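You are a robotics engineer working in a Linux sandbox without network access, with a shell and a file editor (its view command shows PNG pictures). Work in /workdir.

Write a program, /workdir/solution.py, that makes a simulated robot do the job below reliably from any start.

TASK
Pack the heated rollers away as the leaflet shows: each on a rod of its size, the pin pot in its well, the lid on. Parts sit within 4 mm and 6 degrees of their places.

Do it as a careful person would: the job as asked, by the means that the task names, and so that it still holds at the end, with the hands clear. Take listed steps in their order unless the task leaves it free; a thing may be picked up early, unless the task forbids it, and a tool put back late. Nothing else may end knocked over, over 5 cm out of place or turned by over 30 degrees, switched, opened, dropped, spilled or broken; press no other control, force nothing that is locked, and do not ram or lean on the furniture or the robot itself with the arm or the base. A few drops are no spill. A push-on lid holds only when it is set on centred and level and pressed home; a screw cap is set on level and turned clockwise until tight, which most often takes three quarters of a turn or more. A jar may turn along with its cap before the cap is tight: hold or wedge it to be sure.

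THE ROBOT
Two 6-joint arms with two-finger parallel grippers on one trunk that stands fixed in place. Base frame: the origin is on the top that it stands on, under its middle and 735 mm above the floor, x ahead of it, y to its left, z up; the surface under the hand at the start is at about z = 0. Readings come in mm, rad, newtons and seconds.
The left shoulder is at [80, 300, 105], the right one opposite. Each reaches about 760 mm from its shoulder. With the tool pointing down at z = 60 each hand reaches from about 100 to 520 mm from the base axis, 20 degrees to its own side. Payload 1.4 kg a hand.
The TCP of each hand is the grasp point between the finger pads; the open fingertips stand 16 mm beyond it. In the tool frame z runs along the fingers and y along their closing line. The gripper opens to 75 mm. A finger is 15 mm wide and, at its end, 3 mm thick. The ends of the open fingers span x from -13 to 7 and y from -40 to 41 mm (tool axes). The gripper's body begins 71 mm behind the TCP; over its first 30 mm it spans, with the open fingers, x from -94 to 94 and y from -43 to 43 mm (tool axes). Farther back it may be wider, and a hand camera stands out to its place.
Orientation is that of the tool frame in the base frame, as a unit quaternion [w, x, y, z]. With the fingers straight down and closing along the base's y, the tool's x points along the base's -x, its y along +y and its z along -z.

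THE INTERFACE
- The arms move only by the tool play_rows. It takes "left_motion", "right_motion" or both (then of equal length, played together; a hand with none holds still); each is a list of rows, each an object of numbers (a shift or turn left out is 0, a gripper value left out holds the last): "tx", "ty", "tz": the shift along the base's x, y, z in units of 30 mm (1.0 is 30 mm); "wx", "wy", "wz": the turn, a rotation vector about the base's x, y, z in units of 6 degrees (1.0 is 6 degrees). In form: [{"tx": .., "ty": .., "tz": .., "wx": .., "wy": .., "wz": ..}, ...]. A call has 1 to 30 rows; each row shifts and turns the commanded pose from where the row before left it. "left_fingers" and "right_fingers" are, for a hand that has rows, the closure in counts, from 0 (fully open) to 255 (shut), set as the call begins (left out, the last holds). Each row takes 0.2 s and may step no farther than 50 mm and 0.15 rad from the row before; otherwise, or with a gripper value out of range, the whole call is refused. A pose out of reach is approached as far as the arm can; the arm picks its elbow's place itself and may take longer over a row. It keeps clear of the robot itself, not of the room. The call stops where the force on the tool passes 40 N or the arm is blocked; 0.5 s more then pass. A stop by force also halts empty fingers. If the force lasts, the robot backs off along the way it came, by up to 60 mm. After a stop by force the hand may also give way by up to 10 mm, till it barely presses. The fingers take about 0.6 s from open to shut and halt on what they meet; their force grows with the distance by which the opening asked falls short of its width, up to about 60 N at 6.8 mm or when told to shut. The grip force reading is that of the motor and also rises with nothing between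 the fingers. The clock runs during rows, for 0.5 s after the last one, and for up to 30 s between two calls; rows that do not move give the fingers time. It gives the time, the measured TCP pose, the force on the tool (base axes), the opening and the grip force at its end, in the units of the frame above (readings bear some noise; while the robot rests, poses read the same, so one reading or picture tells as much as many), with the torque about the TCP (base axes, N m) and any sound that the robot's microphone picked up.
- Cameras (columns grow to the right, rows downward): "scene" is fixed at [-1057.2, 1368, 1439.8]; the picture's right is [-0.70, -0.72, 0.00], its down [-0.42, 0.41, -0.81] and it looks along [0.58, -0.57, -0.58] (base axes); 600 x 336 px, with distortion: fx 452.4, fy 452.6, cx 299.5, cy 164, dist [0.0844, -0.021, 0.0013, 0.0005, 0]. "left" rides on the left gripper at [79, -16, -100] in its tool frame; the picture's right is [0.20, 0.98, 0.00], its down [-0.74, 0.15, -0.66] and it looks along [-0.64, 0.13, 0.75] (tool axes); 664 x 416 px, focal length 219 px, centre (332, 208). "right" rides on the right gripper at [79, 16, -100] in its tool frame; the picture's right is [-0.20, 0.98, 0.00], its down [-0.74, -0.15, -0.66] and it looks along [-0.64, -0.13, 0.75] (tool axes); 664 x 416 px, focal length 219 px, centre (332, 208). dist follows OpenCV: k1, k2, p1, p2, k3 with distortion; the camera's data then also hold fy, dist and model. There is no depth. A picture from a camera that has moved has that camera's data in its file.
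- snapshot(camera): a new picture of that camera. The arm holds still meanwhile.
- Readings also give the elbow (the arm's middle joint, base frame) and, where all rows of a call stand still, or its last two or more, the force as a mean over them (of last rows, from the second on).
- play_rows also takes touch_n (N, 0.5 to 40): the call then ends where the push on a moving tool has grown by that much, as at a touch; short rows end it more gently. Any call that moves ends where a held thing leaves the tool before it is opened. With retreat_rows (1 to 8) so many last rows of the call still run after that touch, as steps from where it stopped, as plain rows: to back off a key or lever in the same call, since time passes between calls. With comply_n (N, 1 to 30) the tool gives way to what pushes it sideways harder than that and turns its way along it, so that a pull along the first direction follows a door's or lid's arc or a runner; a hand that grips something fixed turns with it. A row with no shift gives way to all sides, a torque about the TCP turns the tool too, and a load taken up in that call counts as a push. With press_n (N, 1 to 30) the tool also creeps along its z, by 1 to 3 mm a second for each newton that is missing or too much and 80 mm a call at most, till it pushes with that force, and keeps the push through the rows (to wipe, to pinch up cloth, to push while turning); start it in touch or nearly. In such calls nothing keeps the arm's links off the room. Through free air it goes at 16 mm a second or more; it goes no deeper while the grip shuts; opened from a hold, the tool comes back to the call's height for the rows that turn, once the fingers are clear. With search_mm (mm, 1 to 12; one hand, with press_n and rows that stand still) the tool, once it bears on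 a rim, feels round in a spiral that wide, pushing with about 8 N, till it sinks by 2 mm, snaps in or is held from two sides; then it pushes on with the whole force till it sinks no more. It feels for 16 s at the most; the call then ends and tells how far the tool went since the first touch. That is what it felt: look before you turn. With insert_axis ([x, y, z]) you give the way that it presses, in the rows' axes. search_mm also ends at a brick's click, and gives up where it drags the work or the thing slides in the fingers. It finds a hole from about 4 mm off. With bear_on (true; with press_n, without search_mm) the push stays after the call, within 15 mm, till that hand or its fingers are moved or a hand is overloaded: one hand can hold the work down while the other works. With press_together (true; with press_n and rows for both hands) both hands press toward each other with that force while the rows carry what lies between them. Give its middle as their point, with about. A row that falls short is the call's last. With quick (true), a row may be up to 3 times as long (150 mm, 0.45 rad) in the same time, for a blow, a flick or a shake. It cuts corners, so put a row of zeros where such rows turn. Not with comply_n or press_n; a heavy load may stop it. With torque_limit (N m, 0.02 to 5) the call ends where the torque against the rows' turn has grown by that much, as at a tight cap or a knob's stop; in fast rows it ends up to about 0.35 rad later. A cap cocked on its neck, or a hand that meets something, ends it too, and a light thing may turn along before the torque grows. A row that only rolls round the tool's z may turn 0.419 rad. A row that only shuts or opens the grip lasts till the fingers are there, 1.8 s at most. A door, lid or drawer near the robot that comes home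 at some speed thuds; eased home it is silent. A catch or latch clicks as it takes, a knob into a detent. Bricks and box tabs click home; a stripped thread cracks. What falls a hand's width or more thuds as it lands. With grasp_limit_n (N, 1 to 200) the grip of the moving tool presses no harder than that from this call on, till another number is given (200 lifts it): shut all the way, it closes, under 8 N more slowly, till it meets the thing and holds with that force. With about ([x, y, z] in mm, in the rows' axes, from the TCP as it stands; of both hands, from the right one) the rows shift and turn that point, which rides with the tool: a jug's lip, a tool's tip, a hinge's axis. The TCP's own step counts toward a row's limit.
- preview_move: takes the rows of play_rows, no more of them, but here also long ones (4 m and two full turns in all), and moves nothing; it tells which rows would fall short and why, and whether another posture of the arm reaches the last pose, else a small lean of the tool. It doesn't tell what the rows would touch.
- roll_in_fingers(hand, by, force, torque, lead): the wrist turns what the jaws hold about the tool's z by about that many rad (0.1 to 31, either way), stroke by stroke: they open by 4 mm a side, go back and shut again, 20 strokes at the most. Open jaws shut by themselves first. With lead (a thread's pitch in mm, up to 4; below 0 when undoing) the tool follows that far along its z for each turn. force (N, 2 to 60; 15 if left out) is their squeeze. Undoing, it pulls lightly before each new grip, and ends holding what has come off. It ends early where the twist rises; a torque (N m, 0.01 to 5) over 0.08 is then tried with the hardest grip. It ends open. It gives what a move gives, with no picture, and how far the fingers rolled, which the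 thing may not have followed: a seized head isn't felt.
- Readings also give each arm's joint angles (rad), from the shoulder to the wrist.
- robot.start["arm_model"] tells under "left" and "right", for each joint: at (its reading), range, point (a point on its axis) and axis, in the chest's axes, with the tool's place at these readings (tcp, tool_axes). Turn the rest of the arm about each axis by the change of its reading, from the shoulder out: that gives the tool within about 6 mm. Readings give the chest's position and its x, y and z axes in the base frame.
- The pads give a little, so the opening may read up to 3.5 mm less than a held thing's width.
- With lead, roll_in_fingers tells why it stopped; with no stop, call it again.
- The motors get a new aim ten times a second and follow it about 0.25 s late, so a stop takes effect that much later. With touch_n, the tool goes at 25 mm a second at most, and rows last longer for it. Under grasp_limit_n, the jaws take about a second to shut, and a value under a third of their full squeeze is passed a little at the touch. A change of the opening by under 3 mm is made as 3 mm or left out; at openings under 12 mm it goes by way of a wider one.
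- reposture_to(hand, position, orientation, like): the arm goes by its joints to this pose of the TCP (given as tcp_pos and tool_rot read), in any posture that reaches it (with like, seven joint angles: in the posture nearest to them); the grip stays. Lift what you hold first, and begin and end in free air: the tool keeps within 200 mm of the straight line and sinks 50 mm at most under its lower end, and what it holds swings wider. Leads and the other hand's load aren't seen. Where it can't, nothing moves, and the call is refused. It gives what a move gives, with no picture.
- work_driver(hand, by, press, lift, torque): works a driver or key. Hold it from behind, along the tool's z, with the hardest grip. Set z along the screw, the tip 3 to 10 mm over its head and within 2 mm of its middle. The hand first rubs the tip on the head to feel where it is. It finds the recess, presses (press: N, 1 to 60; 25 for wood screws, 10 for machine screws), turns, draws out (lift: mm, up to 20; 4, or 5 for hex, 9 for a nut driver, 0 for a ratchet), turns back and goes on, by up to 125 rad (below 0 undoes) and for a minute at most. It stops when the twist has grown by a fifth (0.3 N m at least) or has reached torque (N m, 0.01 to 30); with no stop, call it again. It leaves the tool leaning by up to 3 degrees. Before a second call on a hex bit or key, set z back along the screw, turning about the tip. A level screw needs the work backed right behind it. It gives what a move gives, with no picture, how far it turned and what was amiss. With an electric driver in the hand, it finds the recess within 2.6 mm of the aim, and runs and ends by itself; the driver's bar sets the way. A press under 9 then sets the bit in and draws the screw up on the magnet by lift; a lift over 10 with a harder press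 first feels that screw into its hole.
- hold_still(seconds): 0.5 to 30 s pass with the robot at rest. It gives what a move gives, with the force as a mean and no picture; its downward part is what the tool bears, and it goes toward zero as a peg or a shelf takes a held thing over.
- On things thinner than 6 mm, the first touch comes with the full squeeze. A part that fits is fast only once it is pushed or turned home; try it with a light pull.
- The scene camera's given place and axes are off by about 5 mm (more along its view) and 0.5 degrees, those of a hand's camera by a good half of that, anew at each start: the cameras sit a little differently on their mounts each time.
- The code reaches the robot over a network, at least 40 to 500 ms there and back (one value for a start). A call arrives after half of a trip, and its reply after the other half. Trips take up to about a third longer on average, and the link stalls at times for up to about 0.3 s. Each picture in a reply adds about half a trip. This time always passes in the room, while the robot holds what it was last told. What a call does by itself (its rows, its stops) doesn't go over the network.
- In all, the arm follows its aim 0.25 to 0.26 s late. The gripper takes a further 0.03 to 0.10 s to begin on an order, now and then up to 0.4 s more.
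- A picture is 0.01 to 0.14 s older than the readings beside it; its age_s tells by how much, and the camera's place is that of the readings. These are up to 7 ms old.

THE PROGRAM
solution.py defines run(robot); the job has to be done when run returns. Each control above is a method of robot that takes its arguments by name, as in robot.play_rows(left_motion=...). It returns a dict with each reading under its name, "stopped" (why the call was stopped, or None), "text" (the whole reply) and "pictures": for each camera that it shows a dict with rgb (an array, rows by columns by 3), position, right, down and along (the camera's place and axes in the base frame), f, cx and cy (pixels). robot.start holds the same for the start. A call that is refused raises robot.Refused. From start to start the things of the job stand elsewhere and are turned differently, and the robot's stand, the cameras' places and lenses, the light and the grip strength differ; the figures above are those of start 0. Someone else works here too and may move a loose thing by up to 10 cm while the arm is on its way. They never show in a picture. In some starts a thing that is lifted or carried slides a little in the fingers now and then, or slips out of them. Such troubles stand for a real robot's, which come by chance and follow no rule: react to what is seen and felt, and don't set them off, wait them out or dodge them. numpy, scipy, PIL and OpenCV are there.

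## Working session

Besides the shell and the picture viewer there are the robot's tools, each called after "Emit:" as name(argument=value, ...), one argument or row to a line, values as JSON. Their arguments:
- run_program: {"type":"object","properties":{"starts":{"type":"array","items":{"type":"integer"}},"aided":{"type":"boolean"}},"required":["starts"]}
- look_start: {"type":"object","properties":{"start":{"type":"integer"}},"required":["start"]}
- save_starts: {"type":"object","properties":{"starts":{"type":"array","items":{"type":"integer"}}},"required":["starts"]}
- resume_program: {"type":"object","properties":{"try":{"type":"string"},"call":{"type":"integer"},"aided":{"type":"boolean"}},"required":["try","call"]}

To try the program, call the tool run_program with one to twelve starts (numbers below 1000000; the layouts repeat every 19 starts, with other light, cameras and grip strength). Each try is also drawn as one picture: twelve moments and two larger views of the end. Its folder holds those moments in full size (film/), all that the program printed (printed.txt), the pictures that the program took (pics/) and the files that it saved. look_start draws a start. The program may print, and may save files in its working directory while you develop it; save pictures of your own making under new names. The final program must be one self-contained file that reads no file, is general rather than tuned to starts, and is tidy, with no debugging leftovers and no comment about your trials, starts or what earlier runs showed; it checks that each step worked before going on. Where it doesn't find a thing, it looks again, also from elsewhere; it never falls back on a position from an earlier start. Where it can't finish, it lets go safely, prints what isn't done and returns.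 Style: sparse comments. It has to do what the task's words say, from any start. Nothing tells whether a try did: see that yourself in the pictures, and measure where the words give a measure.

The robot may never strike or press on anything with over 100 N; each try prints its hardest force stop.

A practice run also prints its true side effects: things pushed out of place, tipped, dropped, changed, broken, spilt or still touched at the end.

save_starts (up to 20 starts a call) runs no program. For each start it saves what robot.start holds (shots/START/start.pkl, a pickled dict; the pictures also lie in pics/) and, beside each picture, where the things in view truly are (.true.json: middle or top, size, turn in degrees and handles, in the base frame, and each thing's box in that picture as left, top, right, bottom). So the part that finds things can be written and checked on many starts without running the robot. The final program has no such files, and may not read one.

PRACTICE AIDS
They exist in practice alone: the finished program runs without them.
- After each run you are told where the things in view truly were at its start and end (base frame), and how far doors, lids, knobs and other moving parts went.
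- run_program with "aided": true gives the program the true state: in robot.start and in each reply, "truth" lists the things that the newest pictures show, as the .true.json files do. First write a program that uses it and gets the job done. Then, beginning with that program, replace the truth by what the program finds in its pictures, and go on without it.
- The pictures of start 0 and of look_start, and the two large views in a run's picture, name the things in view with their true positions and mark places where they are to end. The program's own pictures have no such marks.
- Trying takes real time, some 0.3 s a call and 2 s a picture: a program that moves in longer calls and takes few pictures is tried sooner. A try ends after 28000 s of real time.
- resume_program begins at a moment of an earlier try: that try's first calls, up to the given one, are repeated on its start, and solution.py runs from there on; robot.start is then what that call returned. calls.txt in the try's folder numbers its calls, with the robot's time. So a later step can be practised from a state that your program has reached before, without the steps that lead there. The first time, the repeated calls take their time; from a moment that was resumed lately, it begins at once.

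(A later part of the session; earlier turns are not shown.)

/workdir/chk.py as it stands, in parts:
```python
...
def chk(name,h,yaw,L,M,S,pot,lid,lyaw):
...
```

```bash
cd /workdir && cat job.py arm.py
```

```text
from plan import *
#--

# ---------------------------------------------------------------- the job

# Places to look from: side, bearing (degrees, outward), distance from the arm's foot, height, lean.
FIRST_VIEWS = [('left', -35, 230, 195, 12), ('left', -35, 330, 215, 20), ('left', 25, 220, 195, 10),
               ('right', -50, 300, 210, 20), ('right', -15, 190, 190, 8)]
MORE_VIEWS = [(side, bearing, *stance) for side in ('left', 'right') for bearing in (-72, -45, -15, 20, 55)
              for stance in ((200, 190, 8), (370, 205, 22))]
GRIP_N = {'pin pot': 18, 'lid': 45}


class Job:
    def __init__(self, robot):
        self.robot, self.arms = robot, {side: Arm(robot, side) for side in ('left', 'right')}
        self.chart = Chart(list(self.arms.values()))
        self.planner = Planner(self.chart)
        self.setbacks, self.inspections, self.taken_from = 0, 0, None
        self.sought, self.regrasped = set(), set()

    # Moving about

    def travel(self, arm, T):
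        goal = arm.solve(T, 0.0)
        if goal is None:
            raise Setback(f'the {arm.side} arm does not reach that far')
        self.expect(arm, arm.follow(Body.of(arm).route(goal, self.planner.room(arm, now=True))))

    def expect(self, arm, done=True):
        """Make sure that a move ended as planned and that the load is still held."""
        why = arm.hindrance()
        if arm.load and not done:
            arm.pause(1)
        if arm.load and arm.width < arm.load.girth - 7:
            name = arm.load.name
            self.chart.drop(arm)
            raise Setback(f'the {name} has slipped out of the fingers')
        if not done:
            raise Setback(f'the {arm.side} arm was stopped: {why}')

    @staticmethod
    def over(arm, T, rise=45):
        """The pose that far above T, leaning outward if the reach needs it."""
        axis = cross(unit((T[:3, 3] - arm.chain.base) * [1, 1, 0]), UP)
        for tip in np.arange(0, 0.5, 0.03):
            high = twisted(T, np.concatenate([UP * rise, axis * tip]), T[:3, 3])
            if arm.solve(high, 0.05) is not None:
                break
        return high

    @staticmethod
    def withdraw(arm, height):
        """Go straight up, as far as the arm reaches."""
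        for rise in range(height, 0, -5):
            if arm.solve(shifted(arm.tool, UP * rise)) is not None:
                return arm.line(shifted(arm.tool, UP * rise), step=12)
        return True

    def rest(self, arm):
        T = arm.stance(*Arm.REST)
        if gap(arm.tool, T)[0] > 25:
            self.travel(arm, T)

    def take_turn(self, arm):
        for other in self.arms.values():
            if other is not arm:
                self.rest(other)

    # Looking

    def need(self, arm, *things):
        """Look, and look once more if need be, for things that have to be in view."""
        self.expect(arm)
        if not (self.chart.look(arm, *things) or self.chart.look(arm, *things)):
            missing = [thing.name for thing in things if thing not in self.chart.fits]
            arm.pause(0.4)
            self.expect(arm)
            raise Setback(f'the {" and the ".join(missing)} cannot be seen where expected')

    def look_from(self, side, *stance):
        arm = self.arms[side]
        T = arm.stance(*stance)
        self.take_turn(arm)
        if self.planner.clearance(arm, T) > 5:
            self.travel(arm, T)
            self.chart.look(arm)

    def survey(self):
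        for arm in self.arms.values():
            arm.line(twisted(arm.tool, np.array([-20, 0, 70, 0, -0.35, 0]), arm.tool[:3, 3]))
        for view in FIRST_VIEWS:
            self.attempt(self.look_from, *view)

    def search(self, needed):
        """Look from more and more places for what is lost; for things not needed yet, in one round only."""
        chart, views = self.chart, list(MORE_VIEWS)
        while True:
            lost = [thing for thing in chart.things if thing in chart.lost and (thing.T is None or not thing.plain)]
            self.sought &= set(lost)
            lost = [thing for thing in lost if thing in needed or thing not in self.sought]
            if not lost or not views:
                break
            if lost[0].T is not None:
                views.sort(key=lambda view: np.linalg.norm(self.arms[view[0]].ahead(*view[1:]) - lost[0].T[:2, 3]))
            self.attempt(self.look_from, *views.pop(0))
        self.sought |= set(lost)
        self.setbacks += 2 * bool(set(lost) & set(needed))

    def confirm(self, arm, *things):
        """Check in the last picture that things sit on their seats."""
        astray = [thing.name for thing in things if not self.chart.seated(arm, thing)]
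        if astray:
            raise Setback(f'the {" and the ".join(astray)} cannot be seen to sit in place')

    def inspect(self):
        """Check from above that the parts are still on their seats."""
        chart = self.chart
        arm = min(self.arms.values(), key=lambda arm: np.linalg.norm(chart.heater.T[:3, 3] - arm.chain.base))
        x, y, _ = chart.heater.T[:3, 3] - arm.chain.base
        bearing, far = math.degrees(math.atan2(y, x)) * arm.sign, math.hypot(x, y)
        stances = [arm.stance(bearing, np.clip(far - 2.5 * lean - 35, 170, 400), 185, lean) for lean in (8, 14, 20, 26)]
        self.inspections += 1
        self.take_turn(arm)
        arm.grip(75)
        self.travel(arm, next((T for T in stances if arm.solve(T) is not None), stances[-1]))
        self.need(arm, chart.heater)
        self.confirm(arm, *[part for part in chart.parts if chart.in_view(part) > 0.5])

    # Handling

    def pick(self, move, thing):
        arm, grasp, planned = move.arm, inv(thing.T) @ move.T, thing.T
        self.take_turn(arm)
        arm.grip(Planner.opening(thing, grasp))
        self.travel(arm, self.over(arm, move.T))
        for close in (False, True):
            self.need(arm, thing)
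            T = self.carried_along(thing, planned) @ grasp
            if gap(T, move.T)[0] > 20 or gap(T, move.T)[1] > 0.3 or thing.seat is not None:
                raise Setback(f'the {thing.name} is not where it was')
            if self.planner.clearance(arm, T, thing) < -3:
                raise Setback(f'there is no room to take the {thing.name}')
            self.expect(arm, arm.reach(T, step=5, touch_n=14) if close else arm.reach(self.over(arm, T, 30), step=15))
        arm.held, self.taken_from = pinched(inv(arm.tool) @ thing.T), arm.tool
        arm.grip(0, GRIP_N.get(thing.name, 25))
        if not -5 < arm.width - thing.span(grasp) < 4:
            self.release(arm, thing)
            raise Setback(f'the fingers missed the {thing.name}')
        arm.load, thing.handled = thing, True
        self.expect(arm, self.withdraw(arm, 40))
        self.need(arm, thing)

    @staticmethod
    def carried_along(thing, planned):
        """A thing's present pose, chosen among its like poses to be nearest to the planned one."""
        if isinstance(thing, Part):
            axis = thing.T[:3, 2] * math.copysign(1, thing.T[:3, 2] @ planned[:3, 2])
            return pose(steered(planned, axis)[:3, :3], thing.T[:3, 3])
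        return min((thing.T @ spin for spin in SPINS[::12]), key=lambda T: gap(T, planned)[1])

    def release(self, arm, thing):
        arm.grip(max(thing.girth, arm.width) + 10)
        arm.load = None
        self.withdraw(arm, 45)

    @staticmethod
    def aligned(arm, place, axis=UP):
        """The tool pose that holds its part along an axis, with its middle at a place."""
        T = arm.tool @ arm.held
        return pose(steered(T, axis * math.copysign(1, T[:3, 2] @ axis))[:3, :3], place) @ arm.grasp

    def lay_off(self, arm, T):
        """Lower the load until it rests, at about this tool pose, and let go."""
        thing = arm.load
        arm.line(shifted(T, UP * 6), step=4, touch_n=14)
        arm.lower(shifted(T, -UP * 8), 5, 2)
        self.expect(arm)
        arm.load = None
        self.chart.put(thing, self.chart.resting(thing, arm.tool @ arm.held), 3, 1)
        self.release(arm, thing)
        self.need(arm, thing)

    def set_down(self, move):
        arm, part = move.arm, move.arm.load
        T = move.T @ inv(Planner.by_top(part, arm.grasp))
        self.setbacks += part in self.regrasped
        self.regrasped.add(part)
        self.take_turn(arm)
        self.travel(arm, shifted(move.T, UP * 45))
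        self.chart.look(arm)
        self.expect(arm, arm.reach(self.aligned(arm, T[:3, 3] + UP * 16, T[:3, 2]), step=10))
        self.chart.look(arm)
        T = self.chart.resting(part, T)
        if self.planner.room(arm).distance(apply(T, part.skin) + UP * 12).min() < 4:
            raise Setback(f'the place for the {part.name} is not free')
        self.lay_off(arm, self.aligned(arm, T[:3, 3], T[:3, 2]))

    def put_back(self, arm):
        """Return the load to where it was taken from."""
        self.take_turn(arm)
        self.travel(arm, self.over(arm, self.taken_from, 60))
        self.lay_off(arm, self.taken_from)

    def offset(self, arm, seat):
        """Where the lower end of the held part is, from where it ends up on its seat; and its tilt."""
        part = arm.load
        axis = top_end(part.T)
        return part.T[:3, 3] + (UP - axis) * part.half - (self.chart.heater.T @ seat)[:3, 3], math.acos(min(axis[2], 1))

    def centre(self, arm, seat, rise, within):
        """Bring the held part to hang upright over its seat, by eye."""
        for _ in range(6):
            goal = (self.chart.heater.T @ seat)[:3, 3]
            self.expect(arm, arm.line(self.aligned(arm, goal + UP * rise), step=10))
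            self.need(arm, self.chart.heater, arm.load)
            away, tilt = self.offset(arm, seat)
            if math.hypot(*away[:2]) > 15:
                raise Setback('the heater is not where it was')
            if math.hypot(*away[:2]) < within and tilt < 0.03 * within:
                break

    def insert(self, move):
        arm, part, seat, heater = move.arm, move.arm.load, move.seat, self.chart.heater
        rim = (Heater.WELL_TOP if isinstance(part, Pot) else Heater.ROD_TOP) - (seat[2, 3] - part.half)
        entry, planned, held = Planner.entry(part, seat), heater.T @ seat, arm.held
        self.take_turn(arm)
        self.travel(arm, self.over(arm, move.T, entry + 12))
        self.need(arm, heater, part)
        if gap(heater.T @ seat, planned)[0] > 20:
            raise Setback('the heater is not where it was')
        if abs(held[:3, 2] @ arm.held[:3, 2]) < math.cos(0.15):
            raise Setback(f'the {part.name} has turned in the fingers')
        if entry > rim + 25:
            self.centre(arm, seat, entry, 2.5)
        for _ in range(4):
            self.centre(arm, seat, rim + 5, 1)
            arm.line(self.aligned(arm, (heater.T @ seat)[:3, 3] + UP * (rim - 9)), step=2, free=False, touch_n=12)
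            self.need(arm, heater)
            away, _ = self.offset(arm, seat)
            if away[2] < rim - 4 and math.hypot(*away[:2]) < 8:
                break
            self.expect(arm, self.withdraw(arm, 15))
        else:
            raise Setback(f'the {part.name} does not go in')
        arm.lower(self.aligned(arm, (heater.T @ seat)[:3, 3] - UP), 10, 4)
        self.expect(arm)
        part.seat = seat
        self.release(arm, part)
        self.need(arm, heater)
        self.confirm(arm, part)

    def cover(self, move):
        arm, lid, heater = move.arm, self.chart.lid, self.chart.heater
        planned = heater.T

        def way(rise):
            return lid_way(arm, heater.T @ move.seat, arm.grasp, [rise])[0][0]

        def look():
            self.need(arm, heater, lid)
            if gap(heater.T, planned)[0] > 20:
                raise Setback('the heater is not where it was')

        self.take_turn(arm)
        self.travel(arm, move.T)
        look()
        for rise in (76, 58, 40, 25):
            self.expect(arm, arm.line(way(rise), step=6, touch_n=14))
            look()
        for _ in range(5):
            self.expect(arm, arm.line(way(11), step=4))
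            look()
            if np.abs(apply(lid.T, lid.skin) - apply(way(11) @ arm.held, lid.skin)).max() < 1.3:
                break
        arm.lower(shifted(way(0), -UP * 10), 12, 2)
        self.expect(arm)
        lid.seat = move.seat
        self.release(arm, lid)
        self.need(arm, heater)
        self.confirm(arm, lid)

    # The order of work

    def missing(self):
        return [thing for thing in self.chart.parts + [self.chart.lid] if thing.seat is None]

    def holder(self):
        return next((arm for arm in self.arms.values() if arm.load), None)

    def deliver(self, arm):
        self.search([self.chart.heater])
        self.expect(arm)
        move = NO_MOVE
        if arm.load is self.chart.lid and self.chart.heater not in self.chart.lost:
            move = self.planner.lid_place(arm, arm.grasp, self.planner.room(arm))
        elif self.chart.heater not in self.chart.lost:
            move = self.planner.deliver(arm)
        if move.cost == math.inf:
            self.put_back(arm)
            raise Setback('there was no way to the heater')
        if arm.load is self.chart.lid:
            return self.cover(move)
        return self.set_down(move) if move.seat is None else self.insert(move)

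    def advance(self):
        """Do the next step that the state of things calls for."""
        chart = self.chart
        if self.holder():
            return self.deliver(self.holder())
        # A part that will not be had is left for later.
        parts = [part for part in chart.parts if part.seat is None]
        name = parts[self.setbacks // 6 % len(parts)].name if parts else 'lid'
        alike = [thing for thing in self.missing() if thing.name == name]
        self.search([chart.heater] + (alike if set(alike) <= chart.lost else []))
        if chart.heater in chart.lost:
            raise Setback('the heater cannot be found')
        if any(thing.seat is not None for thing in alike):
            return None
        if not parts and self.inspections < 3 and chart.lid not in chart.lost and chart.lid.T[2, 3] < 5:
            self.inspect()
        for thing in sorted((t for t in alike if t not in chart.lost), key=lambda thing: -abs(thing.T[2, 2])):
            move = self.planner.fetch(thing) if parts else self.planner.lid_fetch()
            if move.cost < math.inf:
                return self.pick(move, thing)
        chart.lost.update(alike)
        raise Setback(f'no {name} can be taken')

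    def attempt(self, step, *args):
        """Try a step; after a setback, bring the hands up out of harm's way."""
        try:
            step(*args)
            return True
        except (Setback, self.robot.Refused, np.linalg.LinAlgError) as setback:
            print(f'Setback: {setback}.')
        for arm in self.arms.values():
            low = Body.of(arm).points(arm.joints)[:, 2].min()
            with suppress(Setback, self.robot.Refused):
                self.withdraw(arm, int(min(SAFE_HEIGHT - 5 - low, 80)))
        return False

    def finish(self):
        arm = self.holder()
        if arm and not self.attempt(self.put_back, arm) and arm.load:
            self.attempt(self.lay_off, arm, shifted(arm.tool, UP * (self.taken_from[2, 3] - arm.tool[2, 3])))
        for arm in self.arms.values():
            self.attempt(self.rest, arm)
        if self.missing():
            print('Not put in place: ' + ', '.join(thing.name for thing in self.missing()) + '.')
        else:
            print('The rollers and the pin pot are packed and the lid is on.')

    def run(self):
        self.attempt(self.survey)
        fewest = len(self.missing())
        for _ in range(100):
            if not self.missing() or self.setbacks > 13:
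                break
            if not self.attempt(self.advance):
                self.setbacks += 1
            if len(self.missing()) < fewest:
                self.setbacks, fewest = 0, len(self.missing())
            self.planner.whim = min(max(self.setbacks - 1, 0), 4)
        self.finish()


def run(robot):
    Job(robot).run()
from things import *
#--

# ---------------------------------------------------------------- the arms


class Setback(Exception):
    """A step did not work out; the job goes on from how things now stand."""


def camera_pose(picture):
    u, _, vt = np.linalg.svd(np.array([picture['right'], picture['down'], picture['along']]).T)
    return pose(u @ vt, picture['position'])


class Arm:
    """One arm. Poses and joint angles given to it and taken from it are true ones, not readings."""
    LAG = np.array([3.0, 3.5, 3.5, 10.0, 11.0, 11.0]) / 1000
    OFFSET = np.radians([1.2, 1.2, 1.5, 2.5, 2.5, 2.5])
    PLAY = np.radians([0.2, 0.2, 0.25, 0.35, 0.35, 0.35])
    REST = (32, 230, 215, 18)

    def __init__(self, robot, side):
        start = robot.start
        self.robot, self.side, self.sign = robot, side, 1 if side == 'left' else -1
        self.chain = Chain(start['arm_model'][side], pose(np.array(start['chest axes']).T, start['chest position']))
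        # The joints' lasting offsets and their passing play.
        self.error = np.zeros(12)
        self.read(start)
        self.aim, self.trend = self.chain.forward(self.q), np.zeros(6)
        self.load, self.held, self.last_look = None, None, self.q
        # The camera's place on the hand as the readings have it, and as it truly is.
        self.bracket = self.mount = inv(self.aim) @ camera_pose(start['pictures'][side])
        self.looks, self.gauged = 1, 0.5
        self.gauge(start['pictures'][side])

    def read(self, reply):
        self.reply, self.width = reply, reply[self.side + '_width']
        self.q = self.chain.solve(quat_pose(reply[self.side + '_tool_rot'], reply[self.side + '_tcp_pos']))
        if self.q is None:
            self.q = np.array(reply[self.side + '_joint angles'])[Chain.LIVE]

    @property
    def bias(self):
        return self.error[:6] + self.error[6:]

    @property
    def joints(self):
        return self.q + self.bias

    @property
    def tool(self):
        return self.chain.forward(self.joints)

    @property
    def grasp(self):
        """The tool's pose in the frame of what it holds."""
        return inv(self.held)

    def stance(self, bearing, distance, z, lean):
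        """A tool pose by its bearing (degrees, outward) and distance from the arm's foot, its height and its lean."""
        heading = math.radians(bearing) * self.sign
        place = self.chain.base[:2] + distance * np.array([math.cos(heading), math.sin(heading)])
        return tool_pose([*place, z], heading, math.radians(lean))

    def ahead(self, bearing, distance, z, lean):
        """The place on the table that is best seen from a stance."""
        return self.stance(bearing, distance + 3 * lean + 30, z, lean)[:2, 3]

    def solve(self, T, slack=0.03):
        q = self.chain.solve(T)
        return q if q is not None and self.chain.slack(q - self.bias) >= slack else None

    def slopes(self, about):
        """The camera's twist about a point per unit of each error."""
        frames, J = self.chain.frames(self.joints), np.zeros((6, 6))
        for k, (T, point, axis) in enumerate(zip(frames, self.chain.point, self.chain.axis)):
            axis = T[:3, :3] @ axis
            J[:, k] = np.concatenate([cross(axis, about - apply(T, point)), axis])
        return np.hstack([J, J])

    def outline(self, eye):
        """The edges of the open gripper that its own camera sees."""
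        o = Outline()
        for s in (1, -1):
            for a, b, side in (([-13, 0, 8.4], [-42.7, 0, -35.7], [-1, -s, 0]),
                               ([7, 0, 12.4], [7, 3, 12.4], UP),
                               ([6.3, 3.1, 8.5], [7.7, 5.6, -11.8], [0, s, 0]),
                               ([8, 6.6, -16.2], [9.3, 19.6, -50.9], [0, s, 0])):
                a, b = (np.add(p, [0, 37.5, 0]) * [1, s, 1] for p in (a, b))
                o.line(a, b, side, DARK, 1.9)
        o.line([6.1, -8 * self.sign, -72.7], [6.1, -29 * self.sign, -72.7], UP, DARK, 1.3)
        return o.table(eye)

    def gauge(self, picture):
        """Find how the camera sits on the hand, from where the open fingers show in its picture."""
        if self.width > 74.5 and self.gauged < 0.85:
            view = View(picture, np.eye(4), self.bracket, self.width)
            view.blind[:] = False
            cov = spread(2.5, 0.4, view.eye, np.zeros(3))
            cov[:3, :3] += 9 * np.outer(view.T[:3, 2], view.T[:3, 2])
            fit = hunt(view, self.outline, np.eye(4), cov)
            if fit.score > self.gauged:
                self.mount, self.gauged = inv(fit.T) @ view.T, fit.score

    def view(self):
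        picture = self.robot.snapshot(camera=self.side)['pictures'][self.side]
        # The camera's place is read more finely than the tool's.
        self.looks += 1
        self.bracket = blend(self.bracket, inv(self.chain.forward(self.q)) @ camera_pose(picture), 1 / self.looks)
        q = self.chain.solve(camera_pose(picture) @ inv(self.bracket))
        self.q = self.q if q is None else q
        self.gauge(picture)
        return View(picture, self.tool, self.mount, self.width)

    def play(self, aims, **options):
        """Play a list of commanded poses; True unless it was cut short."""
        for k in range(0, len(aims), 30):
            poses, rows = [self.aim] + aims[k:k + 30], []
            for A, B in zip(poses, poses[1:]):
                step = twist_between(A, B, A[:3, 3]) / np.repeat([30, math.radians(6)], 3)
                rows.append(dict(zip(('tx', 'ty', 'tz', 'wx', 'wy', 'wz'), map(float, step))))
            self.read(self.robot.play_rows(**{self.side + '_motion': rows}, **options))
            self.aim = poses[-1]
            if self.hindrance():
                self.aim = self.left_off(poses)
                return False
        return True

    def hindrance(self):
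        """What kept the last call from going as asked, or None."""
        remark = re.search('.*(out of reach|leant on).*', self.reply['text'])
        return self.reply['stopped'] or remark and remark[0]

    def left_off(self, poses):
        """The commanded pose after a call that was cut short."""
        here, row = self.chain.forward(self.q), re.search(r"row (\d+).*on the row's line", self.reply['text'])
        if not row:
            return here
        end = poses[int(row[1])]
        steps = np.diff([T[:3, 3] for T in poses[:int(row[1]) + 1]], axis=0)
        way = next((unit(step) for step in steps[::-1] if step.any()), UP)
        return shifted(end, way * (way @ (here[:3, 3] - end[:3, 3])))

    def follow(self, path, step=20.0, free=True, **options):
        """Go through a list of postures, aiming ahead of each joint by what its friction holds back."""
        aims, q = [], self.q
        for goal in path:
            goal = goal - self.bias
            fine = [self.chain.forward(q + (goal - q) * s) for s in np.linspace(0, 1, 7)]
            shift, turn = np.max([gap(a, b) for a, b in zip(fine, fine[1:])], axis=0) * 6
            n = math.ceil(max(shift / step, turn / 0.095, 1))
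            self.trend = np.where(np.abs(goal - q) > 0.0015, np.sign(goal - q), self.trend)
            lead = self.LAG * self.trend
            aims += [self.chain.forward(q + (goal - q) * (k + 1) / n + lead) for k in range(n)]
            q = goal
        while gap(aims[0], self.aim)[0] > 45 or gap(aims[0], self.aim)[1] > 0.14:
            aims.insert(0, blend(self.aim, aims[0], 0.5))
        done = self.play(aims + aims[-1:], **options)
        if done and free:
            # What the arm falls short by in free air is added to the next move.
            self.aim = self.chain.forward(q + lead - 0.6 * (q - self.q).clip(-0.015, 0.015))
        return done

    def line(self, T, **options):
        """Go straight to a pose."""
        here = self.tool
        n = math.ceil(max(gap(here, T)[0] / 20, 1))
        path = [self.solve(blend(here, T, (k + 1) / n), -0.02) for k in range(n)]
        if any(q is None for q in path):
            raise Setback(f'the {self.side} arm does not reach that far')
        return self.follow(path, **options)

    def reach(self, T, within=1.2, **options):
        """Go straight to a pose in free air, and take up what is left of the way."""
        for _ in range(3):
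            if not self.line(T, **options):
                return False
            if gap(self.tool, T)[0] < within:
                break
        return True

    def lower(self, T, force, step):
        """Go down to a pose, or until something bears the hand; friction alone does not stop it twice."""
        for _ in range(5):
            before = self.tool[2, 3]
            if self.line(T, step=step, free=False, touch_n=force) or before - self.tool[2, 3] < 1.5:
                break

    def pause(self, seconds):
        self.play([self.aim] * round(seconds / 0.2))

    def grip(self, width, force=200):
        counts = int(round(255 * (1 - min(width, 75) / 75)))
        self.play([self.aim] * (8 if width == 0 else 3), grasp_limit_n=force, **{self.side + '_fingers': counts})
```

```bash
cd /workdir && ./build.sh && cp solution.py old/solution_031.py && mkdir -p old/c31 && cp kin.py vis.py things.py arm.py chart.py plan.py job.py old/c31/ && awk 'length>120' solution.py | wc -l && grep -n "open(\|truth\|imwrite\|pickle\|np.save\|np.load" solution.py; python -m pyflakes solution.py 2>/dev/null | head; sed -n 1,30p solution.py
```

```text
1966 solution.py
0
import math
import re
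from collections import namedtuple
from contextlib import suppress
from itertools import islice

import cv2
import numpy as np
from scipy.sparse.csgraph import dijkstra
from scipy.spatial.transform import Rotation

UP = np.array([0.0, 0.0, 1.0])
FLIP = np.diag([1.0, -1.0, -1.0, 1.0])


def unit(v):
    return v / (np.linalg.norm(v) + 1e-12)


def cross(a, b):
    return np.array([a[1] * b[2] - a[2] * b[1], a[2] * b[0] - a[0] * b[2], a[0] * b[1] - a[1] * b[0]])


def rot(v):
    return cv2.Rodrigues(np.asarray(v, float))[0]


def rotvec(R):
    return Rotation.from_matrix(R).as_rotvec()
```

Emit:
run_program(
  starts=[7011,7012,7013,7014,7015,7016,7017,7018,7019,7020,7021,7022],
)

```text
start 7011: the simulator could not run this start; take another

start 7012: the simulator could not run this start; take another

start 7013: the simulator could not run this start; take another

start 7014: the simulator could not run this start; take another

start 7015: the simulator could not run this start; take another

start 7016: the simulator could not run this start; take another

start 7017: the simulator could not run this start; take another

start 7018: the simulator could not run this start; take another

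start 7019: the simulator could not run this start; take another

start 7020: the simulator could not run this start; take another

start 7021: the simulator could not run this start; take another

start 7022: the simulator could not run this start; take another
```

Emit:
run_program(
  starts=[209,212],
)

```text
start 209: the program ran to its end; ended at 621 s after 309 calls; force stops 0; side effects: none; picture: runs/032_start209/film.png
truly, at the start (base frame, mm): roller heater middle [342.0, 173.0, 48.0], turned -99.0 degrees; large hair roller middle [399.0, -100.0, 35.0], turned -91.0 degrees; large hair roller middle [265.0, -222.0, 22.0], turned -169.0 degrees; medium hair roller middle [395.0, -236.0, 35.0], turned -91.0 degrees; medium hair roller middle [325.0, -99.0, 35.0], turned -91.0 degrees; small hair roller middle [402.0, -168.0, 35.0], turned -91.0 degrees; small hair roller middle [254.0, -114.0, 17.0], turned -11.0 degrees; hair pin pot middle [333.0, -195.0, 31.0], turned -91.0 degrees; roller heater lid middle [365.0, 472.0, 53.0], turned -45.0 degrees; roller tray middle [328.0, -165.0, 8.0], turned -91.0 degrees; roller leaflet middle [582.0, 61.0, 133.0], turned -88.0 degrees
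truly, at the end (base frame, mm): roller heater middle [342.0, 174.0, 48.0], turned -99.0 degrees; large hair roller middle [386.0, 249.0, 75.0], turned -56.0 degrees; large hair roller middle [324.0, 260.0, 75.0], turned -143.0 degrees; medium hair roller middle [315.0, 203.0, 75.0], turned 41.0 degrees; medium hair roller middle [376.0, 193.0, 75.0], turned -38.0 degrees; small hair roller middle [307.0, 151.0, 75.0], turned -19.0 degrees; small hair roller middle [367.0, 142.0, 75.0], turned -98.0 degrees; hair pin pot middle [329.0, 93.0, 71.0], turned -56.0 degrees; roller heater lid middle [342.0, 173.0, 89.0], turned -99.0 degrees; roller tray middle [328.0, -165.0, 8.0], turned -91.0 degrees; folded shorts middle [144.0, -745.0, 24.0], turned -89.0 degrees; folded shorts middle [136.0, -748.0, 8.0], turned -91.0 degrees
The rollers and the pin pot are packed and the lid is on.

start 212: the program ran to its end; ended at 542 s after 276 calls; force stops 0; side effects: none; picture: runs/032_start212/film.png
truly, at the start (base frame, mm): roller heater middle [276.0, 131.0, 48.0], turned 58.0 degrees; large hair roller middle [358.0, -94.0, 35.0], turned -90.0 degrees; large hair roller middle [226.0, -218.0, 22.0], turned -168.0 degrees; medium hair roller middle [356.0, -230.0, 35.0], turned -90.0 degrees; medium hair roller middle [284.0, -94.0, 35.0], turned -90.0 degrees; small hair roller middle [362.0, -162.0, 35.0], turned -90.0 degrees; small hair roller middle [214.0, -110.0, 17.0], turned -10.0 degrees; hair pin pot middle [294.0, -190.0, 31.0], turned -90.0 degrees; roller heater lid middle [276.0, 436.0, 53.0], turned 63.0 degrees; roller leaflet middle [560.0, 214.0, 133.0], turned -85.0 degrees; roller tray middle [288.0, -160.0,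 8.0], turned -90.0 degrees
truly, at the end (base frame, mm): roller heater middle [276.0, 131.0, 48.0], turned 58.0 degrees; large hair roller middle [259.0, 45.0, 75.0], turned -78.0 degrees; large hair roller middle [206.0, 78.0, 75.0], turned 104.0 degrees; medium hair roller middle [289.0, 92.0, 75.0], turned -48.0 degrees; medium hair roller middle [237.0, 127.0, 75.0], turned -84.0 degrees; small hair roller middle [317.0, 137.0, 75.0], turned -71.0 degrees; small hair roller middle [264.0, 171.0, 75.0], turned 87.0 degrees; hair pin pot middle [320.0, 200.0, 71.0], turned -38.0 degrees; roller heater lid middle [276.0, 132.0, 89.0], turned -122.0 degrees; roller tray middle [288.0, -160.0, 8.0], turned -90.0 degrees; roller leaflet middle [560.0, 214.0, 133.0], turned -85.0 degrees; folded shorts middle [94.0, -745.0, 24.0], turned -89.0 degrees; folded shorts middle [86.0, -748.0, 8.0], turned -91.0 degrees; pink pyjama shorts middle [472.0, -759.0, 34.0], its own corners (two of the hem, then the upper outer ends) [[426.0, -749.0, 1.0], [435.0, -878.0, 1.0], [539.0, -877.0, 6.0], [565.0, -729.0, 2.0]], the middle of its top edge [492.0, -835.0, 1.0], 18% lying open
The rollers and the pin pot are packed and the lid is on.
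```

```bash
cd /workdir && ls -t runs | head -5 && df -h . | tail -1 && free -m | head -2
```

```text
032_start209
032_start212
031_start7017
031_start7020
031_start7011
/dev/vda        252G  7.0G   75G   9% /
               total        used        free      shared  buff/cache   available
Mem:            3984         381        3439          13         412        3602
```

```bash
cd /workdir && cat chk.py && ls -la runs/031_start7011 runs/031_start7017 2>&1 | head -20; python -c "
from chk import chk
chk('209',[342,174],-99,[(386,249),(324,260)],[(315,203),(376,193)],[(307,151),(367,142)],(329,93),(342,173),-99)
chk('212',[276,131],58,[(259,45),(206,78)],[(289,92),(237,127)],[(317,137),(264,171)],(320,200),(276,132),-122)
"
```

```text
import numpy as np
def chk(name,h,yaw,L,M,S,pot,lid,lyaw):
    R=np.array([[np.cos(np.radians(yaw)),-np.sin(np.radians(yaw))],[np.sin(np.radians(yaw)),np.cos(np.radians(yaw))]])
    loc=lambda p:(np.array(p[:2])-h)@R
    out=[]
    for ps,x in((L,-82),(M,-25),(S,27)):
        for p in ps: l=loc(p);out.append(np.linalg.norm([l[0]-x,abs(l[1])-31,p[2]-75]))
        if len(ps)==2: assert loc(ps[0])[1]*loc(ps[1])[1]<0
    l=loc(pot);out.append(np.linalg.norm([l[0]-81,l[1],pot[2]-71]))
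    l=loc(lid);out.append(np.linalg.norm([l[0],l[1],lid[2]-89]))
    print(name,np.round(out,1),'lid yaw',(lyaw-yaw+90)%180-90)
runs/031_start7011:
total 108
drwxr-xr-x   4 agent agent  4096 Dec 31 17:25 .
drwxr-xr-x 131 agent agent  4096 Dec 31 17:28 ..
drwxr-xr-x   2 agent agent  4096 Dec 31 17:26 .link
drwxr-xr-x   2 agent agent  4096 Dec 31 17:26 pics
-rw-r--r--   1 agent agent     0 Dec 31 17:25 printed.txt
-rw-r--r--   1 agent agent 91908 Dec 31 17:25 solution.py

runs/031_start7017:
total 108
drwxr-xr-x   4 agent agent  4096 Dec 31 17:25 .
drwxr-xr-x 131 agent agent  4096 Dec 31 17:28 ..
drwxr-xr-x   2 agent agent  4096 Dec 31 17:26 .link
drwxr-xr-x   2 agent agent  4096 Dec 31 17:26 pics
-rw-r--r--   1 agent agent     0 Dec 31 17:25 printed.txt
-rw-r--r--   1 agent agent 91908 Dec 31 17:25 solution.pyTraceback (most recent call last):
  File "<string>", line 3, in <module>
    chk('209',[342,174],-99,[(386,249),(324,260)],[(315,203),(376,193)],[(307,151),(367,142)],(329,93),(342,173),-99)
    ~~~^^^^^^^^^^^^^^^^^^^^^^^^^^^^^^^^^^^^^^^^^^^^^^^^^^^^^^^^^^^^^^^^^^^^^^^^^^^^^^^^^^^^^^^^^^^^^^^^^^^^^^^^^^^^^^
  File "/workdir/chk.py", line 7, in chk
    for p in ps: l=loc(p);out.append(np.linalg.norm([l[0]-x,abs(l[1])-31,p[2]-75]))
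                                                                         ~^^^
IndexError: tuple index out of range
```

Emit:
run_program(
  starts=[210,211,213,214,215,216,217,218,219,220],
)

```text
start 210: the program ran to its end; ended at 648 s after 315 calls; force stops 0; side effects: none; picture: runs/033_start210/film.png
truly, at the start (base frame, mm): roller heater middle [306.0, 139.0, 48.0], turned 171.0 degrees; large hair roller middle [401.0, -93.0, 35.0], turned -85.0 degrees; medium hair roller middle [412.0, -228.0, 35.0], turned -85.0 degrees; medium hair roller middle [327.0, -99.0, 35.0], turned -85.0 degrees; small hair roller middle [411.0, -160.0, 35.0], turned -85.0 degrees; small hair roller middle [259.0, -122.0, 17.0], turned -5.0 degrees; hair pin pot middle [346.0, -194.0, 31.0], turned -85.0 degrees; roller heater lid middle [257.0, 466.0, 53.0], turned 57.0 degrees; roller tray middle [337.0, -165.0, 8.0], turned -85.0 degrees; roller leaflet middle [577.0, 198.0, 133.0], turned -93.0 degrees
truly, at the end (base frame, mm): roller heater middle [306.0, 139.0, 48.0], turned 171.0 degrees; large hair roller middle [391.0, 156.0, 75.0], turned -66.0 degrees; large hair roller middle [382.0, 96.0, 75.0], turned 126.0 degrees; medium hair roller middle [325.0, 104.0, 75.0], turned -38.0 degrees; medium hair roller middle [335.0, 165.0, 75.0], turned -40.0 degrees; small hair roller middle [275.0, 113.0, 75.0], turned -46.0 degrees; small hair roller middle [283.0, 174.0, 75.0], turned 142.0 degrees; hair pin pot middle [226.0, 152.0, 71.0], turned -51.0 degrees; roller heater lid middle [305.0, 139.0, 89.0], turned -9.0 degrees; roller tray middle [337.0, -165.0, 8.0], turned -85.0 degrees; folded shorts middle [144.0, -745.0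, 24.0], turned -89.0 degrees; folded shorts middle [136.0, -748.0, 8.0], turned -91.0 degrees; roller leaflet middle [577.0, 198.0, 133.0], turned -93.0 degrees
Setback: the lid has slipped out of the fingers.
The rollers and the pin pot are packed and the lid is on.

start 211: the program ran to its end; ended at 615 s after 307 calls; force stops 0; side effects: none; picture: runs/033_start211/film.png
truly, at the start (base frame, mm): roller heater middle [350.0, 156.0, 48.0], turned 173.0 degrees; large hair roller middle [408.0, -44.0, 35.0], turned -90.0 degrees; large hair roller middle [276.0, -168.0, 22.0], turned -168.0 degrees; medium hair roller middle [406.0, -180.0, 35.0], turned -90.0 degrees; medium hair roller middle [334.0, -44.0, 35.0], turned -90.0 degrees; small hair roller middle [412.0, -112.0, 35.0], turned -90.0 degrees; small hair roller middle [264.0, -60.0, 17.0], turned -10.0 degrees; hair pin pot middle [344.0, -140.0, 31.0], turned -90.0 degrees; roller heater lid middle [333.0, 452.0, 53.0], turned 27.0 degrees; roller leaflet middle [608.0, 263.0, 133.0], turned -93.0 degrees; roller tray middle [338.0, -110.0, 8.0], turned -90.0 degrees; pink pyjama shorts middle [522.0, -709.0, 34.0], its own corners (two of the hem, then the upper outer ends) [[476.0, -699.0, 1.0], [485.0, -828.0, 1.0], [589.0, -827.0, 6.0], [615.0, -679.0, 2.0]], the middle of its top edge [542.0, -785.0, 1.0], 18% lying open
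truly, at the end (base frame, mm): roller heater middle [350.0, 156.0, 48.0], turned 173.0 degrees; large hair roller middle [435.0, 176.0, 75.0], turned -52.0 degrees; large hair roller middle [427.0, 114.0, 75.0], turned -128.0 degrees; medium hair roller middle [371.0, 122.0, 75.0], turned -31.0 degrees; medium hair roller middle [378.0, 183.0, 75.0], turned -63.0 degrees; small hair roller middle [319.0, 128.0, 75.0], turned -49.0 degrees; small hair roller middle [327.0, 190.0, 75.0], turned 82.0 degrees; hair pin pot middle [270.0, 165.0, 71.0], turned -62.0 degrees; roller heater lid middle [350.0, 156.0, 89.0], turned -7.0 degrees; folded shorts middle [144.0, -695.0, 24.0], turned -89.0 degrees; folded shorts middle [136.0, -698.0, 8.0], turned -91.0 degrees; roller tray middle [338.0, -110.0, 8.0], turned -90.0 degrees; roller leaflet middle [608.0, 263.0, 133.0], turned -93.0 degrees; pink pyjama shorts middle [522.0, -709.0, 34.0], its own corners (two of the hem, then the upper outer ends) [[476.0, -699.0, 1.0], [485.0, -828.0, 1.0], [589.0, -827.0, 6.0], [615.0, -679.0, 2.0]], the middle of its top edge [542.0, -785.0, 1.0], 18% lying open
The rollers and the pin pot are packed and the lid is on.

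start 213: the program ran to its end; ended at 544 s after 299 calls; force stops 0; side effects: none; picture: runs/033_start213/film.png
truly, at the start (base frame, mm): roller heater middle [296.0, 73.0, 48.0], turned 176.0 degrees; large hair roller middle [408.0, -94.0, 35.0], turned -90.0 degrees; large hair roller middle [276.0, -218.0, 22.0], turned -168.0 degrees; medium hair roller middle [406.0, -230.0, 35.0], turned -90.0 degrees; medium hair roller middle [334.0, -94.0, 35.0], turned -90.0 degrees; small hair roller middle [412.0, -162.0, 35.0], turned -90.0 degrees; small hair roller middle [264.0, -110.0, 17.0], turned -10.0 degrees; hair pin pot middle [344.0, -190.0, 31.0], turned -90.0 degrees; roller heater lid middle [251.0, 468.0, 53.0], turned -154.0 degrees; roller tray middle [338.0, -160.0, 8.0], turned -90.0 degrees; roller leaflet middle [622.0, 88.0, 133.0], turned -89.0 degrees
truly, at the end (base frame, mm): roller heater middle [296.0, 73.0, 48.0], turned 176.0 degrees; large hair roller middle [375.0, 35.0, 75.0], turned -95.0 degrees; large hair roller middle [380.0, 97.0, 75.0], turned 116.0 degrees; medium hair roller middle [323.0, 101.0, 75.0], turned -24.0 degrees; medium hair roller middle [319.0, 40.0, 75.0], turned -62.0 degrees; small hair roller middle [266.0, 43.0, 75.0], turned -48.0 degrees; small hair roller middle [271.0, 105.0, 75.0], turned 87.0 degrees; hair pin pot middle [214.0, 78.0, 71.0], turned -58.0 degrees; roller heater lid middle [296.0, 73.0, 89.0], turned 176.0 degrees; roller tray middle [339.0, -160.0, 8.0], turned -90.0 degrees; folded shorts middle [144.0, -745.0, 24.0], turned -89.0 degrees; folded shorts middle [136.0, -748.0, 8.0], turned -91.0 degrees
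The rollers and the pin pot are packed and the lid is on.

start 214: the program ran to its end; ended at 625 s after 299 calls; force stops 0; side effects: none; picture: runs/033_start214/film.png
truly, at the start (base frame, mm): roller heater middle [362.0, 173.0, 48.0], turned 58.0 degrees; large hair roller middle [410.0, -98.0, 35.0], turned -90.0 degrees; large hair roller middle [277.0, -221.0, 22.0], turned -168.0 degrees; medium hair roller middle [407.0, -234.0, 35.0], turned -90.0 degrees; medium hair roller middle [336.0, -97.0, 35.0], turned -90.0 degrees; small hair roller middle [413.0, -166.0, 35.0], turned -90.0 degrees; small hair roller middle [266.0, -113.0, 17.0], turned -10.0 degrees; hair pin pot middle [345.0, -193.0, 31.0], turned -90.0 degrees; roller heater lid middle [218.0, 462.0, 53.0], turned -5.0 degrees; roller tray middle [339.0, -163.0, 8.0], turned -90.0 degrees; roller leaflet middle [622.0, 152.0, 133.0], turned -89.0 degrees
truly, at the end (base frame, mm): roller heater middle [362.0, 173.0, 48.0], turned 58.0 degrees; large hair roller middle [292.0, 120.0, 75.0], turned -40.0 degrees; large hair roller middle [345.0, 86.0, 75.0], turned 121.0 degrees; medium hair roller middle [323.0, 168.0, 75.0], turned -36.0 degrees; medium hair roller middle [375.0, 135.0, 75.0], turned -58.0 degrees; small hair roller middle [403.0, 180.0, 75.0], turned -69.0 degrees; small hair roller middle [349.0, 212.0, 75.0], turned 88.0 degrees; hair pin pot middle [404.0, 242.0, 71.0], turned -37.0 degrees; roller heater lid middle [362.0, 173.0, 89.0], turned 58.0 degrees; roller tray middle [339.0, -163.0, 8.0], turned -90.0 degrees; folded shorts middle [144.0, -745.0, 24.0], turned -89.0 degrees; folded shorts middle [136.0, -748.0, 8.0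], turned -91.0 degrees; roller leaflet middle [622.0, 152.0, 133.0], turned -89.0 degrees
Setback: the lid is not where it was.
The rollers and the pin pot are packed and the lid is on.

start 215: the program ran to its end; ended at 503 s after 286 calls; force stops 0; side effects: none; picture: runs/033_start215/film.png
truly, at the start (base frame, mm): roller heater middle [351.0, 80.0, 48.0], turned 140.0 degrees; large hair roller middle [410.0, -194.0, 35.0], turned -91.0 degrees; large hair roller middle [275.0, -315.0, 22.0], turned -169.0 degrees; medium hair roller middle [405.0, -330.0, 35.0], turned -91.0 degrees; medium hair roller middle [336.0, -192.0, 35.0], turned -91.0 degrees; small hair roller middle [413.0, -262.0, 35.0], turned -91.0 degrees; small hair roller middle [266.0, -207.0, 17.0], turned -11.0 degrees; hair pin pot middle [344.0, -289.0, 31.0], turned -91.0 degrees; roller heater lid middle [290.0, 380.0, 53.0], turned 139.0 degrees; roller tray middle [339.0, -258.0, 8.0], turned -91.0 degrees; roller leaflet middle [617.0, 118.0, 133.0], turned -89.0 degrees
truly, at the end (base frame, mm): roller heater middle [351.0, 80.0, 48.0], turned 140.0 degrees; large hair roller middle [395.0, 4.0, 75.0], turned -49.0 degrees; large hair roller middle [434.0, 52.0, 75.0], turned 111.0 degrees; medium hair roller middle [390.0, 88.0, 75.0], turned -40.0 degrees; medium hair roller middle [351.0, 40.0, 75.0], turned -68.0 degrees; small hair roller middle [310.0, 74.0, 75.0], turned -40.0 degrees; small hair roller middle [350.0, 121.0, 75.0], turned 131.0 degrees; hair pin pot middle [290.0, 133.0, 71.0], turned -5.0 degrees; roller heater lid middle [351.0, 80.0, 89.0], turned 140.0 degrees; roller tray middle [339.0, -258.0, 8.0], turned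 -91.0 degrees
The rollers and the pin pot are packed and the lid is on.

start 216: the program ran to its end; ended at 524 s after 272 calls; force stops 0; side effects: none; picture: runs/033_start216/film.png
truly, at the start (base frame, mm): roller heater middle [351.0, 30.0, 48.0], turned -95.0 degrees; large hair roller middle [408.0, -194.0, 35.0], turned -90.0 degrees; large hair roller middle [276.0, -318.0, 22.0], turned -168.0 degrees; medium hair roller middle [406.0, -330.0, 35.0], turned -90.0 degrees; medium hair roller middle [334.0, -194.0, 35.0], turned -90.0 degrees; small hair roller middle [412.0, -262.0, 35.0], turned -90.0 degrees; small hair roller middle [264.0, -210.0, 17.0], turned -10.0 degrees; hair pin pot middle [344.0, -290.0, 31.0], turned -90.0 degrees; roller heater lid middle [237.0, 330.0, 53.0], turned -103.0 degrees; roller tray middle [338.0, -260.0, 8.0], turned -90.0 degrees; roller leaflet middle [622.0, 64.0, 133.0], turned -88.0 degrees
truly, at the end (base frame, mm): roller heater middle [351.0, 30.0, 48.0], turned -95.0 degrees; large hair roller middle [327.0, 114.0, 75.0], turned -24.0 degrees; large hair roller middle [389.0, 108.0, 75.0], turned -152.0 degrees; medium hair roller middle [385.0, 51.0, 75.0], turned -28.0 degrees; medium hair roller middle [322.0, 56.0, 75.0], turned -36.0 degrees; small hair roller middle [318.0, 5.0, 75.0], turned -19.0 degrees; small hair roller middle [380.0, 0.0, 75.0], turned 176.0 degrees; hair pin pot middle [344.0, -51.0, 71.0], turned -43.0 degrees; roller heater lid middle [351.0, 29.0, 89.0], turned 85.0 degrees; roller tray middle [338.0, -260.0, 8.0], turned -90.0 degrees
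The rollers and the pin pot are packed and the lid is on.

start 217: the program ran to its end; ended at 474 s after 261 calls; force stops 0; side effects: none; picture: runs/033_start217/film.png
truly, at the start (base frame, mm): roller heater middle [322.0, 8.0, 48.0], turned -177.0 degrees; large hair roller middle [408.0, -194.0, 35.0], turned -90.0 degrees; large hair roller middle [276.0, -318.0, 22.0], turned -168.0 degrees; medium hair roller middle [406.0, -330.0, 35.0], turned -90.0 degrees; medium hair roller middle [334.0, -194.0, 35.0], turned -90.0 degrees; small hair roller middle [412.0, -262.0, 35.0], turned -90.0 degrees; small hair roller middle [264.0, -210.0, 17.0], turned -10.0 degrees; hair pin pot middle [344.0, -290.0, 31.0], turned -90.0 degrees; roller heater lid middle [295.0, 359.0, 53.0], turned -64.0 degrees; roller tray middle [338.0, -260.0, 8.0], turned -90.0 degrees; roller leaflet middle [627.0, -4.0, 133.0], turned -89.0 degrees
truly, at the end (base frame, mm): roller heater middle [322.0, 8.0, 48.0], turned -177.0 degrees; large hair roller middle [405.0, -19.0, 75.0], turned -61.0 degrees; large hair roller middle [401.0, 43.0, 75.0], turned 153.0 degrees; medium hair roller middle [344.0, 40.0, 75.0], turned -61.0 degrees; medium hair roller middle [348.0, -22.0, 75.0], turned -98.0 degrees; small hair roller middle [296.0, -25.0, 75.0], turned -41.0 degrees; small hair roller middle [293.0, 37.0, 75.0], turned 104.0 degrees; hair pin pot middle [241.0, 2.0, 71.0], turned -36.0 degrees; roller heater lid middle [321.0, 8.0, 89.0], turned 3.0 degrees; roller tray middle [338.0, -260.0, 8.0], turned -90.0 degrees
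The rollers and the pin pot are packed and the lid is on.

start 218: the program ran to its end; ended at 461 s after 249 calls; force stops 0; side effects: none; picture: runs/033_start218/film.png
truly, at the start (base frame, mm): roller heater middle [252.0, 5.0, 48.0], turned -4.0 degrees; large hair roller middle [399.0, -176.0, 35.0], turned -84.0 degrees; large hair roller middle [281.0, -314.0, 22.0], turned -162.0 degrees; medium hair roller middle [412.0, -312.0, 35.0], turned -84.0 degrees; medium hair roller middle [325.0, -185.0, 35.0], turned -84.0 degrees; small hair roller middle [410.0, -244.0, 35.0], turned -84.0 degrees; small hair roller middle [257.0, -208.0, 17.0], turned -4.0 degrees; hair pin pot middle [346.0, -279.0, 31.0], turned -84.0 degrees; roller heater lid middle [361.0, 382.0, 53.0], turned 74.0 degrees; roller tray middle [337.0, -250.0, 8.0], turned -84.0 degrees; roller leaflet middle [607.0, -95.0, 133.0], turned -94.0 degrees
truly, at the end (base frame, mm): roller heater middle [252.0, 5.0, 48.0], turned -4.0 degrees; large hair roller middle [168.0, -21.0, 75.0], turned -12.0 degrees; large hair roller middle [172.0, 41.0, 75.0], turned 176.0 degrees; medium hair roller middle [225.0, -25.0, 75.0], turned -50.0 degrees; medium hair roller middle [229.0, 37.0, 75.0], turned -25.0 degrees; small hair roller middle [277.0, -28.0, 75.0], turned -54.0 degrees; small hair roller middle [281.0, 33.0, 75.0], turned 86.0 degrees; hair pin pot middle [334.0, -1.0, 71.0], turned -8.0 degrees; roller heater lid middle [252.0, 4.0, 89.0], turned -4.0 degrees; roller tray middle [337.0, -250.0, 8.0], turned -84.0 degrees
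The rollers and the pin pot are packed and the lid is on.

start 219: the program ran to its end; ended at 546 s after 297 calls; force stops 0; side effects: none; picture: runs/033_start219/film.png
truly, at the start (base frame, mm): roller heater middle [284.0, 171.0, 48.0], turned -175.0 degrees; large hair roller middle [351.0, -93.0, 35.0], turned -88.0 degrees; large hair roller middle [222.0, -221.0, 22.0], turned -166.0 degrees; medium hair roller middle [352.0, -229.0, 35.0], turned -88.0 degrees; medium hair roller middle [277.0, -95.0, 35.0], turned -88.0 degrees; small hair roller middle [357.0, -161.0, 35.0], turned -88.0 degrees; small hair roller middle [207.0, -113.0, 17.0], turned -8.0 degrees; hair pin pot middle [289.0, -191.0, 31.0], turned -88.0 degrees; roller heater lid middle [256.0, 418.0, 53.0], turned 49.0 degrees; roller leaflet middle [545.0, 169.0, 133.0], turned -95.0 degrees; roller tray middle [283.0, -161.0, 8.0], turned -88.0 degrees
truly, at the end (base frame, mm): roller heater middle [284.0, 171.0, 48.0], turned -175.0 degrees; large hair roller middle [363.0, 210.0, 75.0], turned -33.0 degrees; large hair roller middle [368.0, 148.0, 75.0], turned 83.0 degrees; medium hair roller middle [311.0, 143.0, 75.0], turned -24.0 degrees; medium hair roller middle [306.0, 204.0, 75.0], turned -44.0 degrees; small hair roller middle [260.0, 138.0, 75.0], turned -34.0 degrees; small hair roller middle [254.0, 199.0, 75.0], turned -158.0 degrees; hair pin pot middle [203.0, 164.0, 71.0], turned -45.0 degrees; roller heater lid middle [284.0, 170.0, 89.0], turned 5.0 degrees; roller tray middle [282.0, -161.0, 8.0], turned -88.0 degrees; roller leaflet middle [545.0, 169.0, 133.0], turned -95.0 degrees; folded shorts middle [94.0, -745.0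, 24.0], turned -89.0 degrees; folded shorts middle [86.0, -748.0, 8.0], turned -91.0 degrees; pink pyjama shorts middle [472.0, -759.0, 34.0], its own corners (two of the hem, then the upper outer ends) [[426.0, -749.0, 1.0], [435.0, -878.0, 1.0], [539.0, -877.0, 6.0], [565.0, -729.0, 2.0]], the middle of its top edge [492.0, -835.0, 1.0], 18% lying open
The rollers and the pin pot are packed and the lid is on.

start 220: the program ran to its end; ended at 503 s after 280 calls; force stops 0; side effects: none; picture: runs/033_start220/film.png
truly, at the start (base frame, mm): roller heater middle [243.0, 25.0, 48.0], turned 29.0 degrees; large hair roller middle [408.0, -194.0, 35.0], turned -90.0 degrees; large hair roller middle [276.0, -318.0, 22.0], turned -168.0 degrees; medium hair roller middle [406.0, -330.0, 35.0], turned -90.0 degrees; medium hair roller middle [334.0, -194.0, 35.0], turned -90.0 degrees; small hair roller middle [412.0, -262.0, 35.0], turned -90.0 degrees; small hair roller middle [264.0, -210.0, 17.0], turned -10.0 degrees; hair pin pot middle [344.0, -290.0, 31.0], turned -90.0 degrees; roller heater lid middle [313.0, 348.0, 53.0], turned 178.0 degrees; roller tray middle [338.0, -260.0, 8.0], turned -90.0 degrees; roller leaflet middle [605.0, -8.0, 133.0], turned -85.0 degrees
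truly, at the end (base frame, mm): roller heater middle [243.0, 25.0, 48.0], turned 29.0 degrees; large hair roller middle [157.0, 11.0, 75.0], turned -24.0 degrees; large hair roller middle [186.0, -42.0, 75.0], turned 180.0 degrees; medium hair roller middle [206.0, 39.0, 75.0], turned -11.0 degrees; medium hair roller middle [236.0, -15.0, 75.0], turned -55.0 degrees; small hair roller middle [282.0, 10.0, 75.0], turned -37.0 degrees; small hair roller middle [251.0, 65.0, 75.0], turned 148.0 degrees; hair pin pot middle [313.0, 65.0, 71.0], turned -53.0 degrees; roller heater lid middle [243.0, 25.0, 89.0], turned -151.0 degrees; roller tray middle [338.0, -260.0, 8.0], turned -90.0 degrees
The rollers and the pin pot are packed and the lid is on.
```

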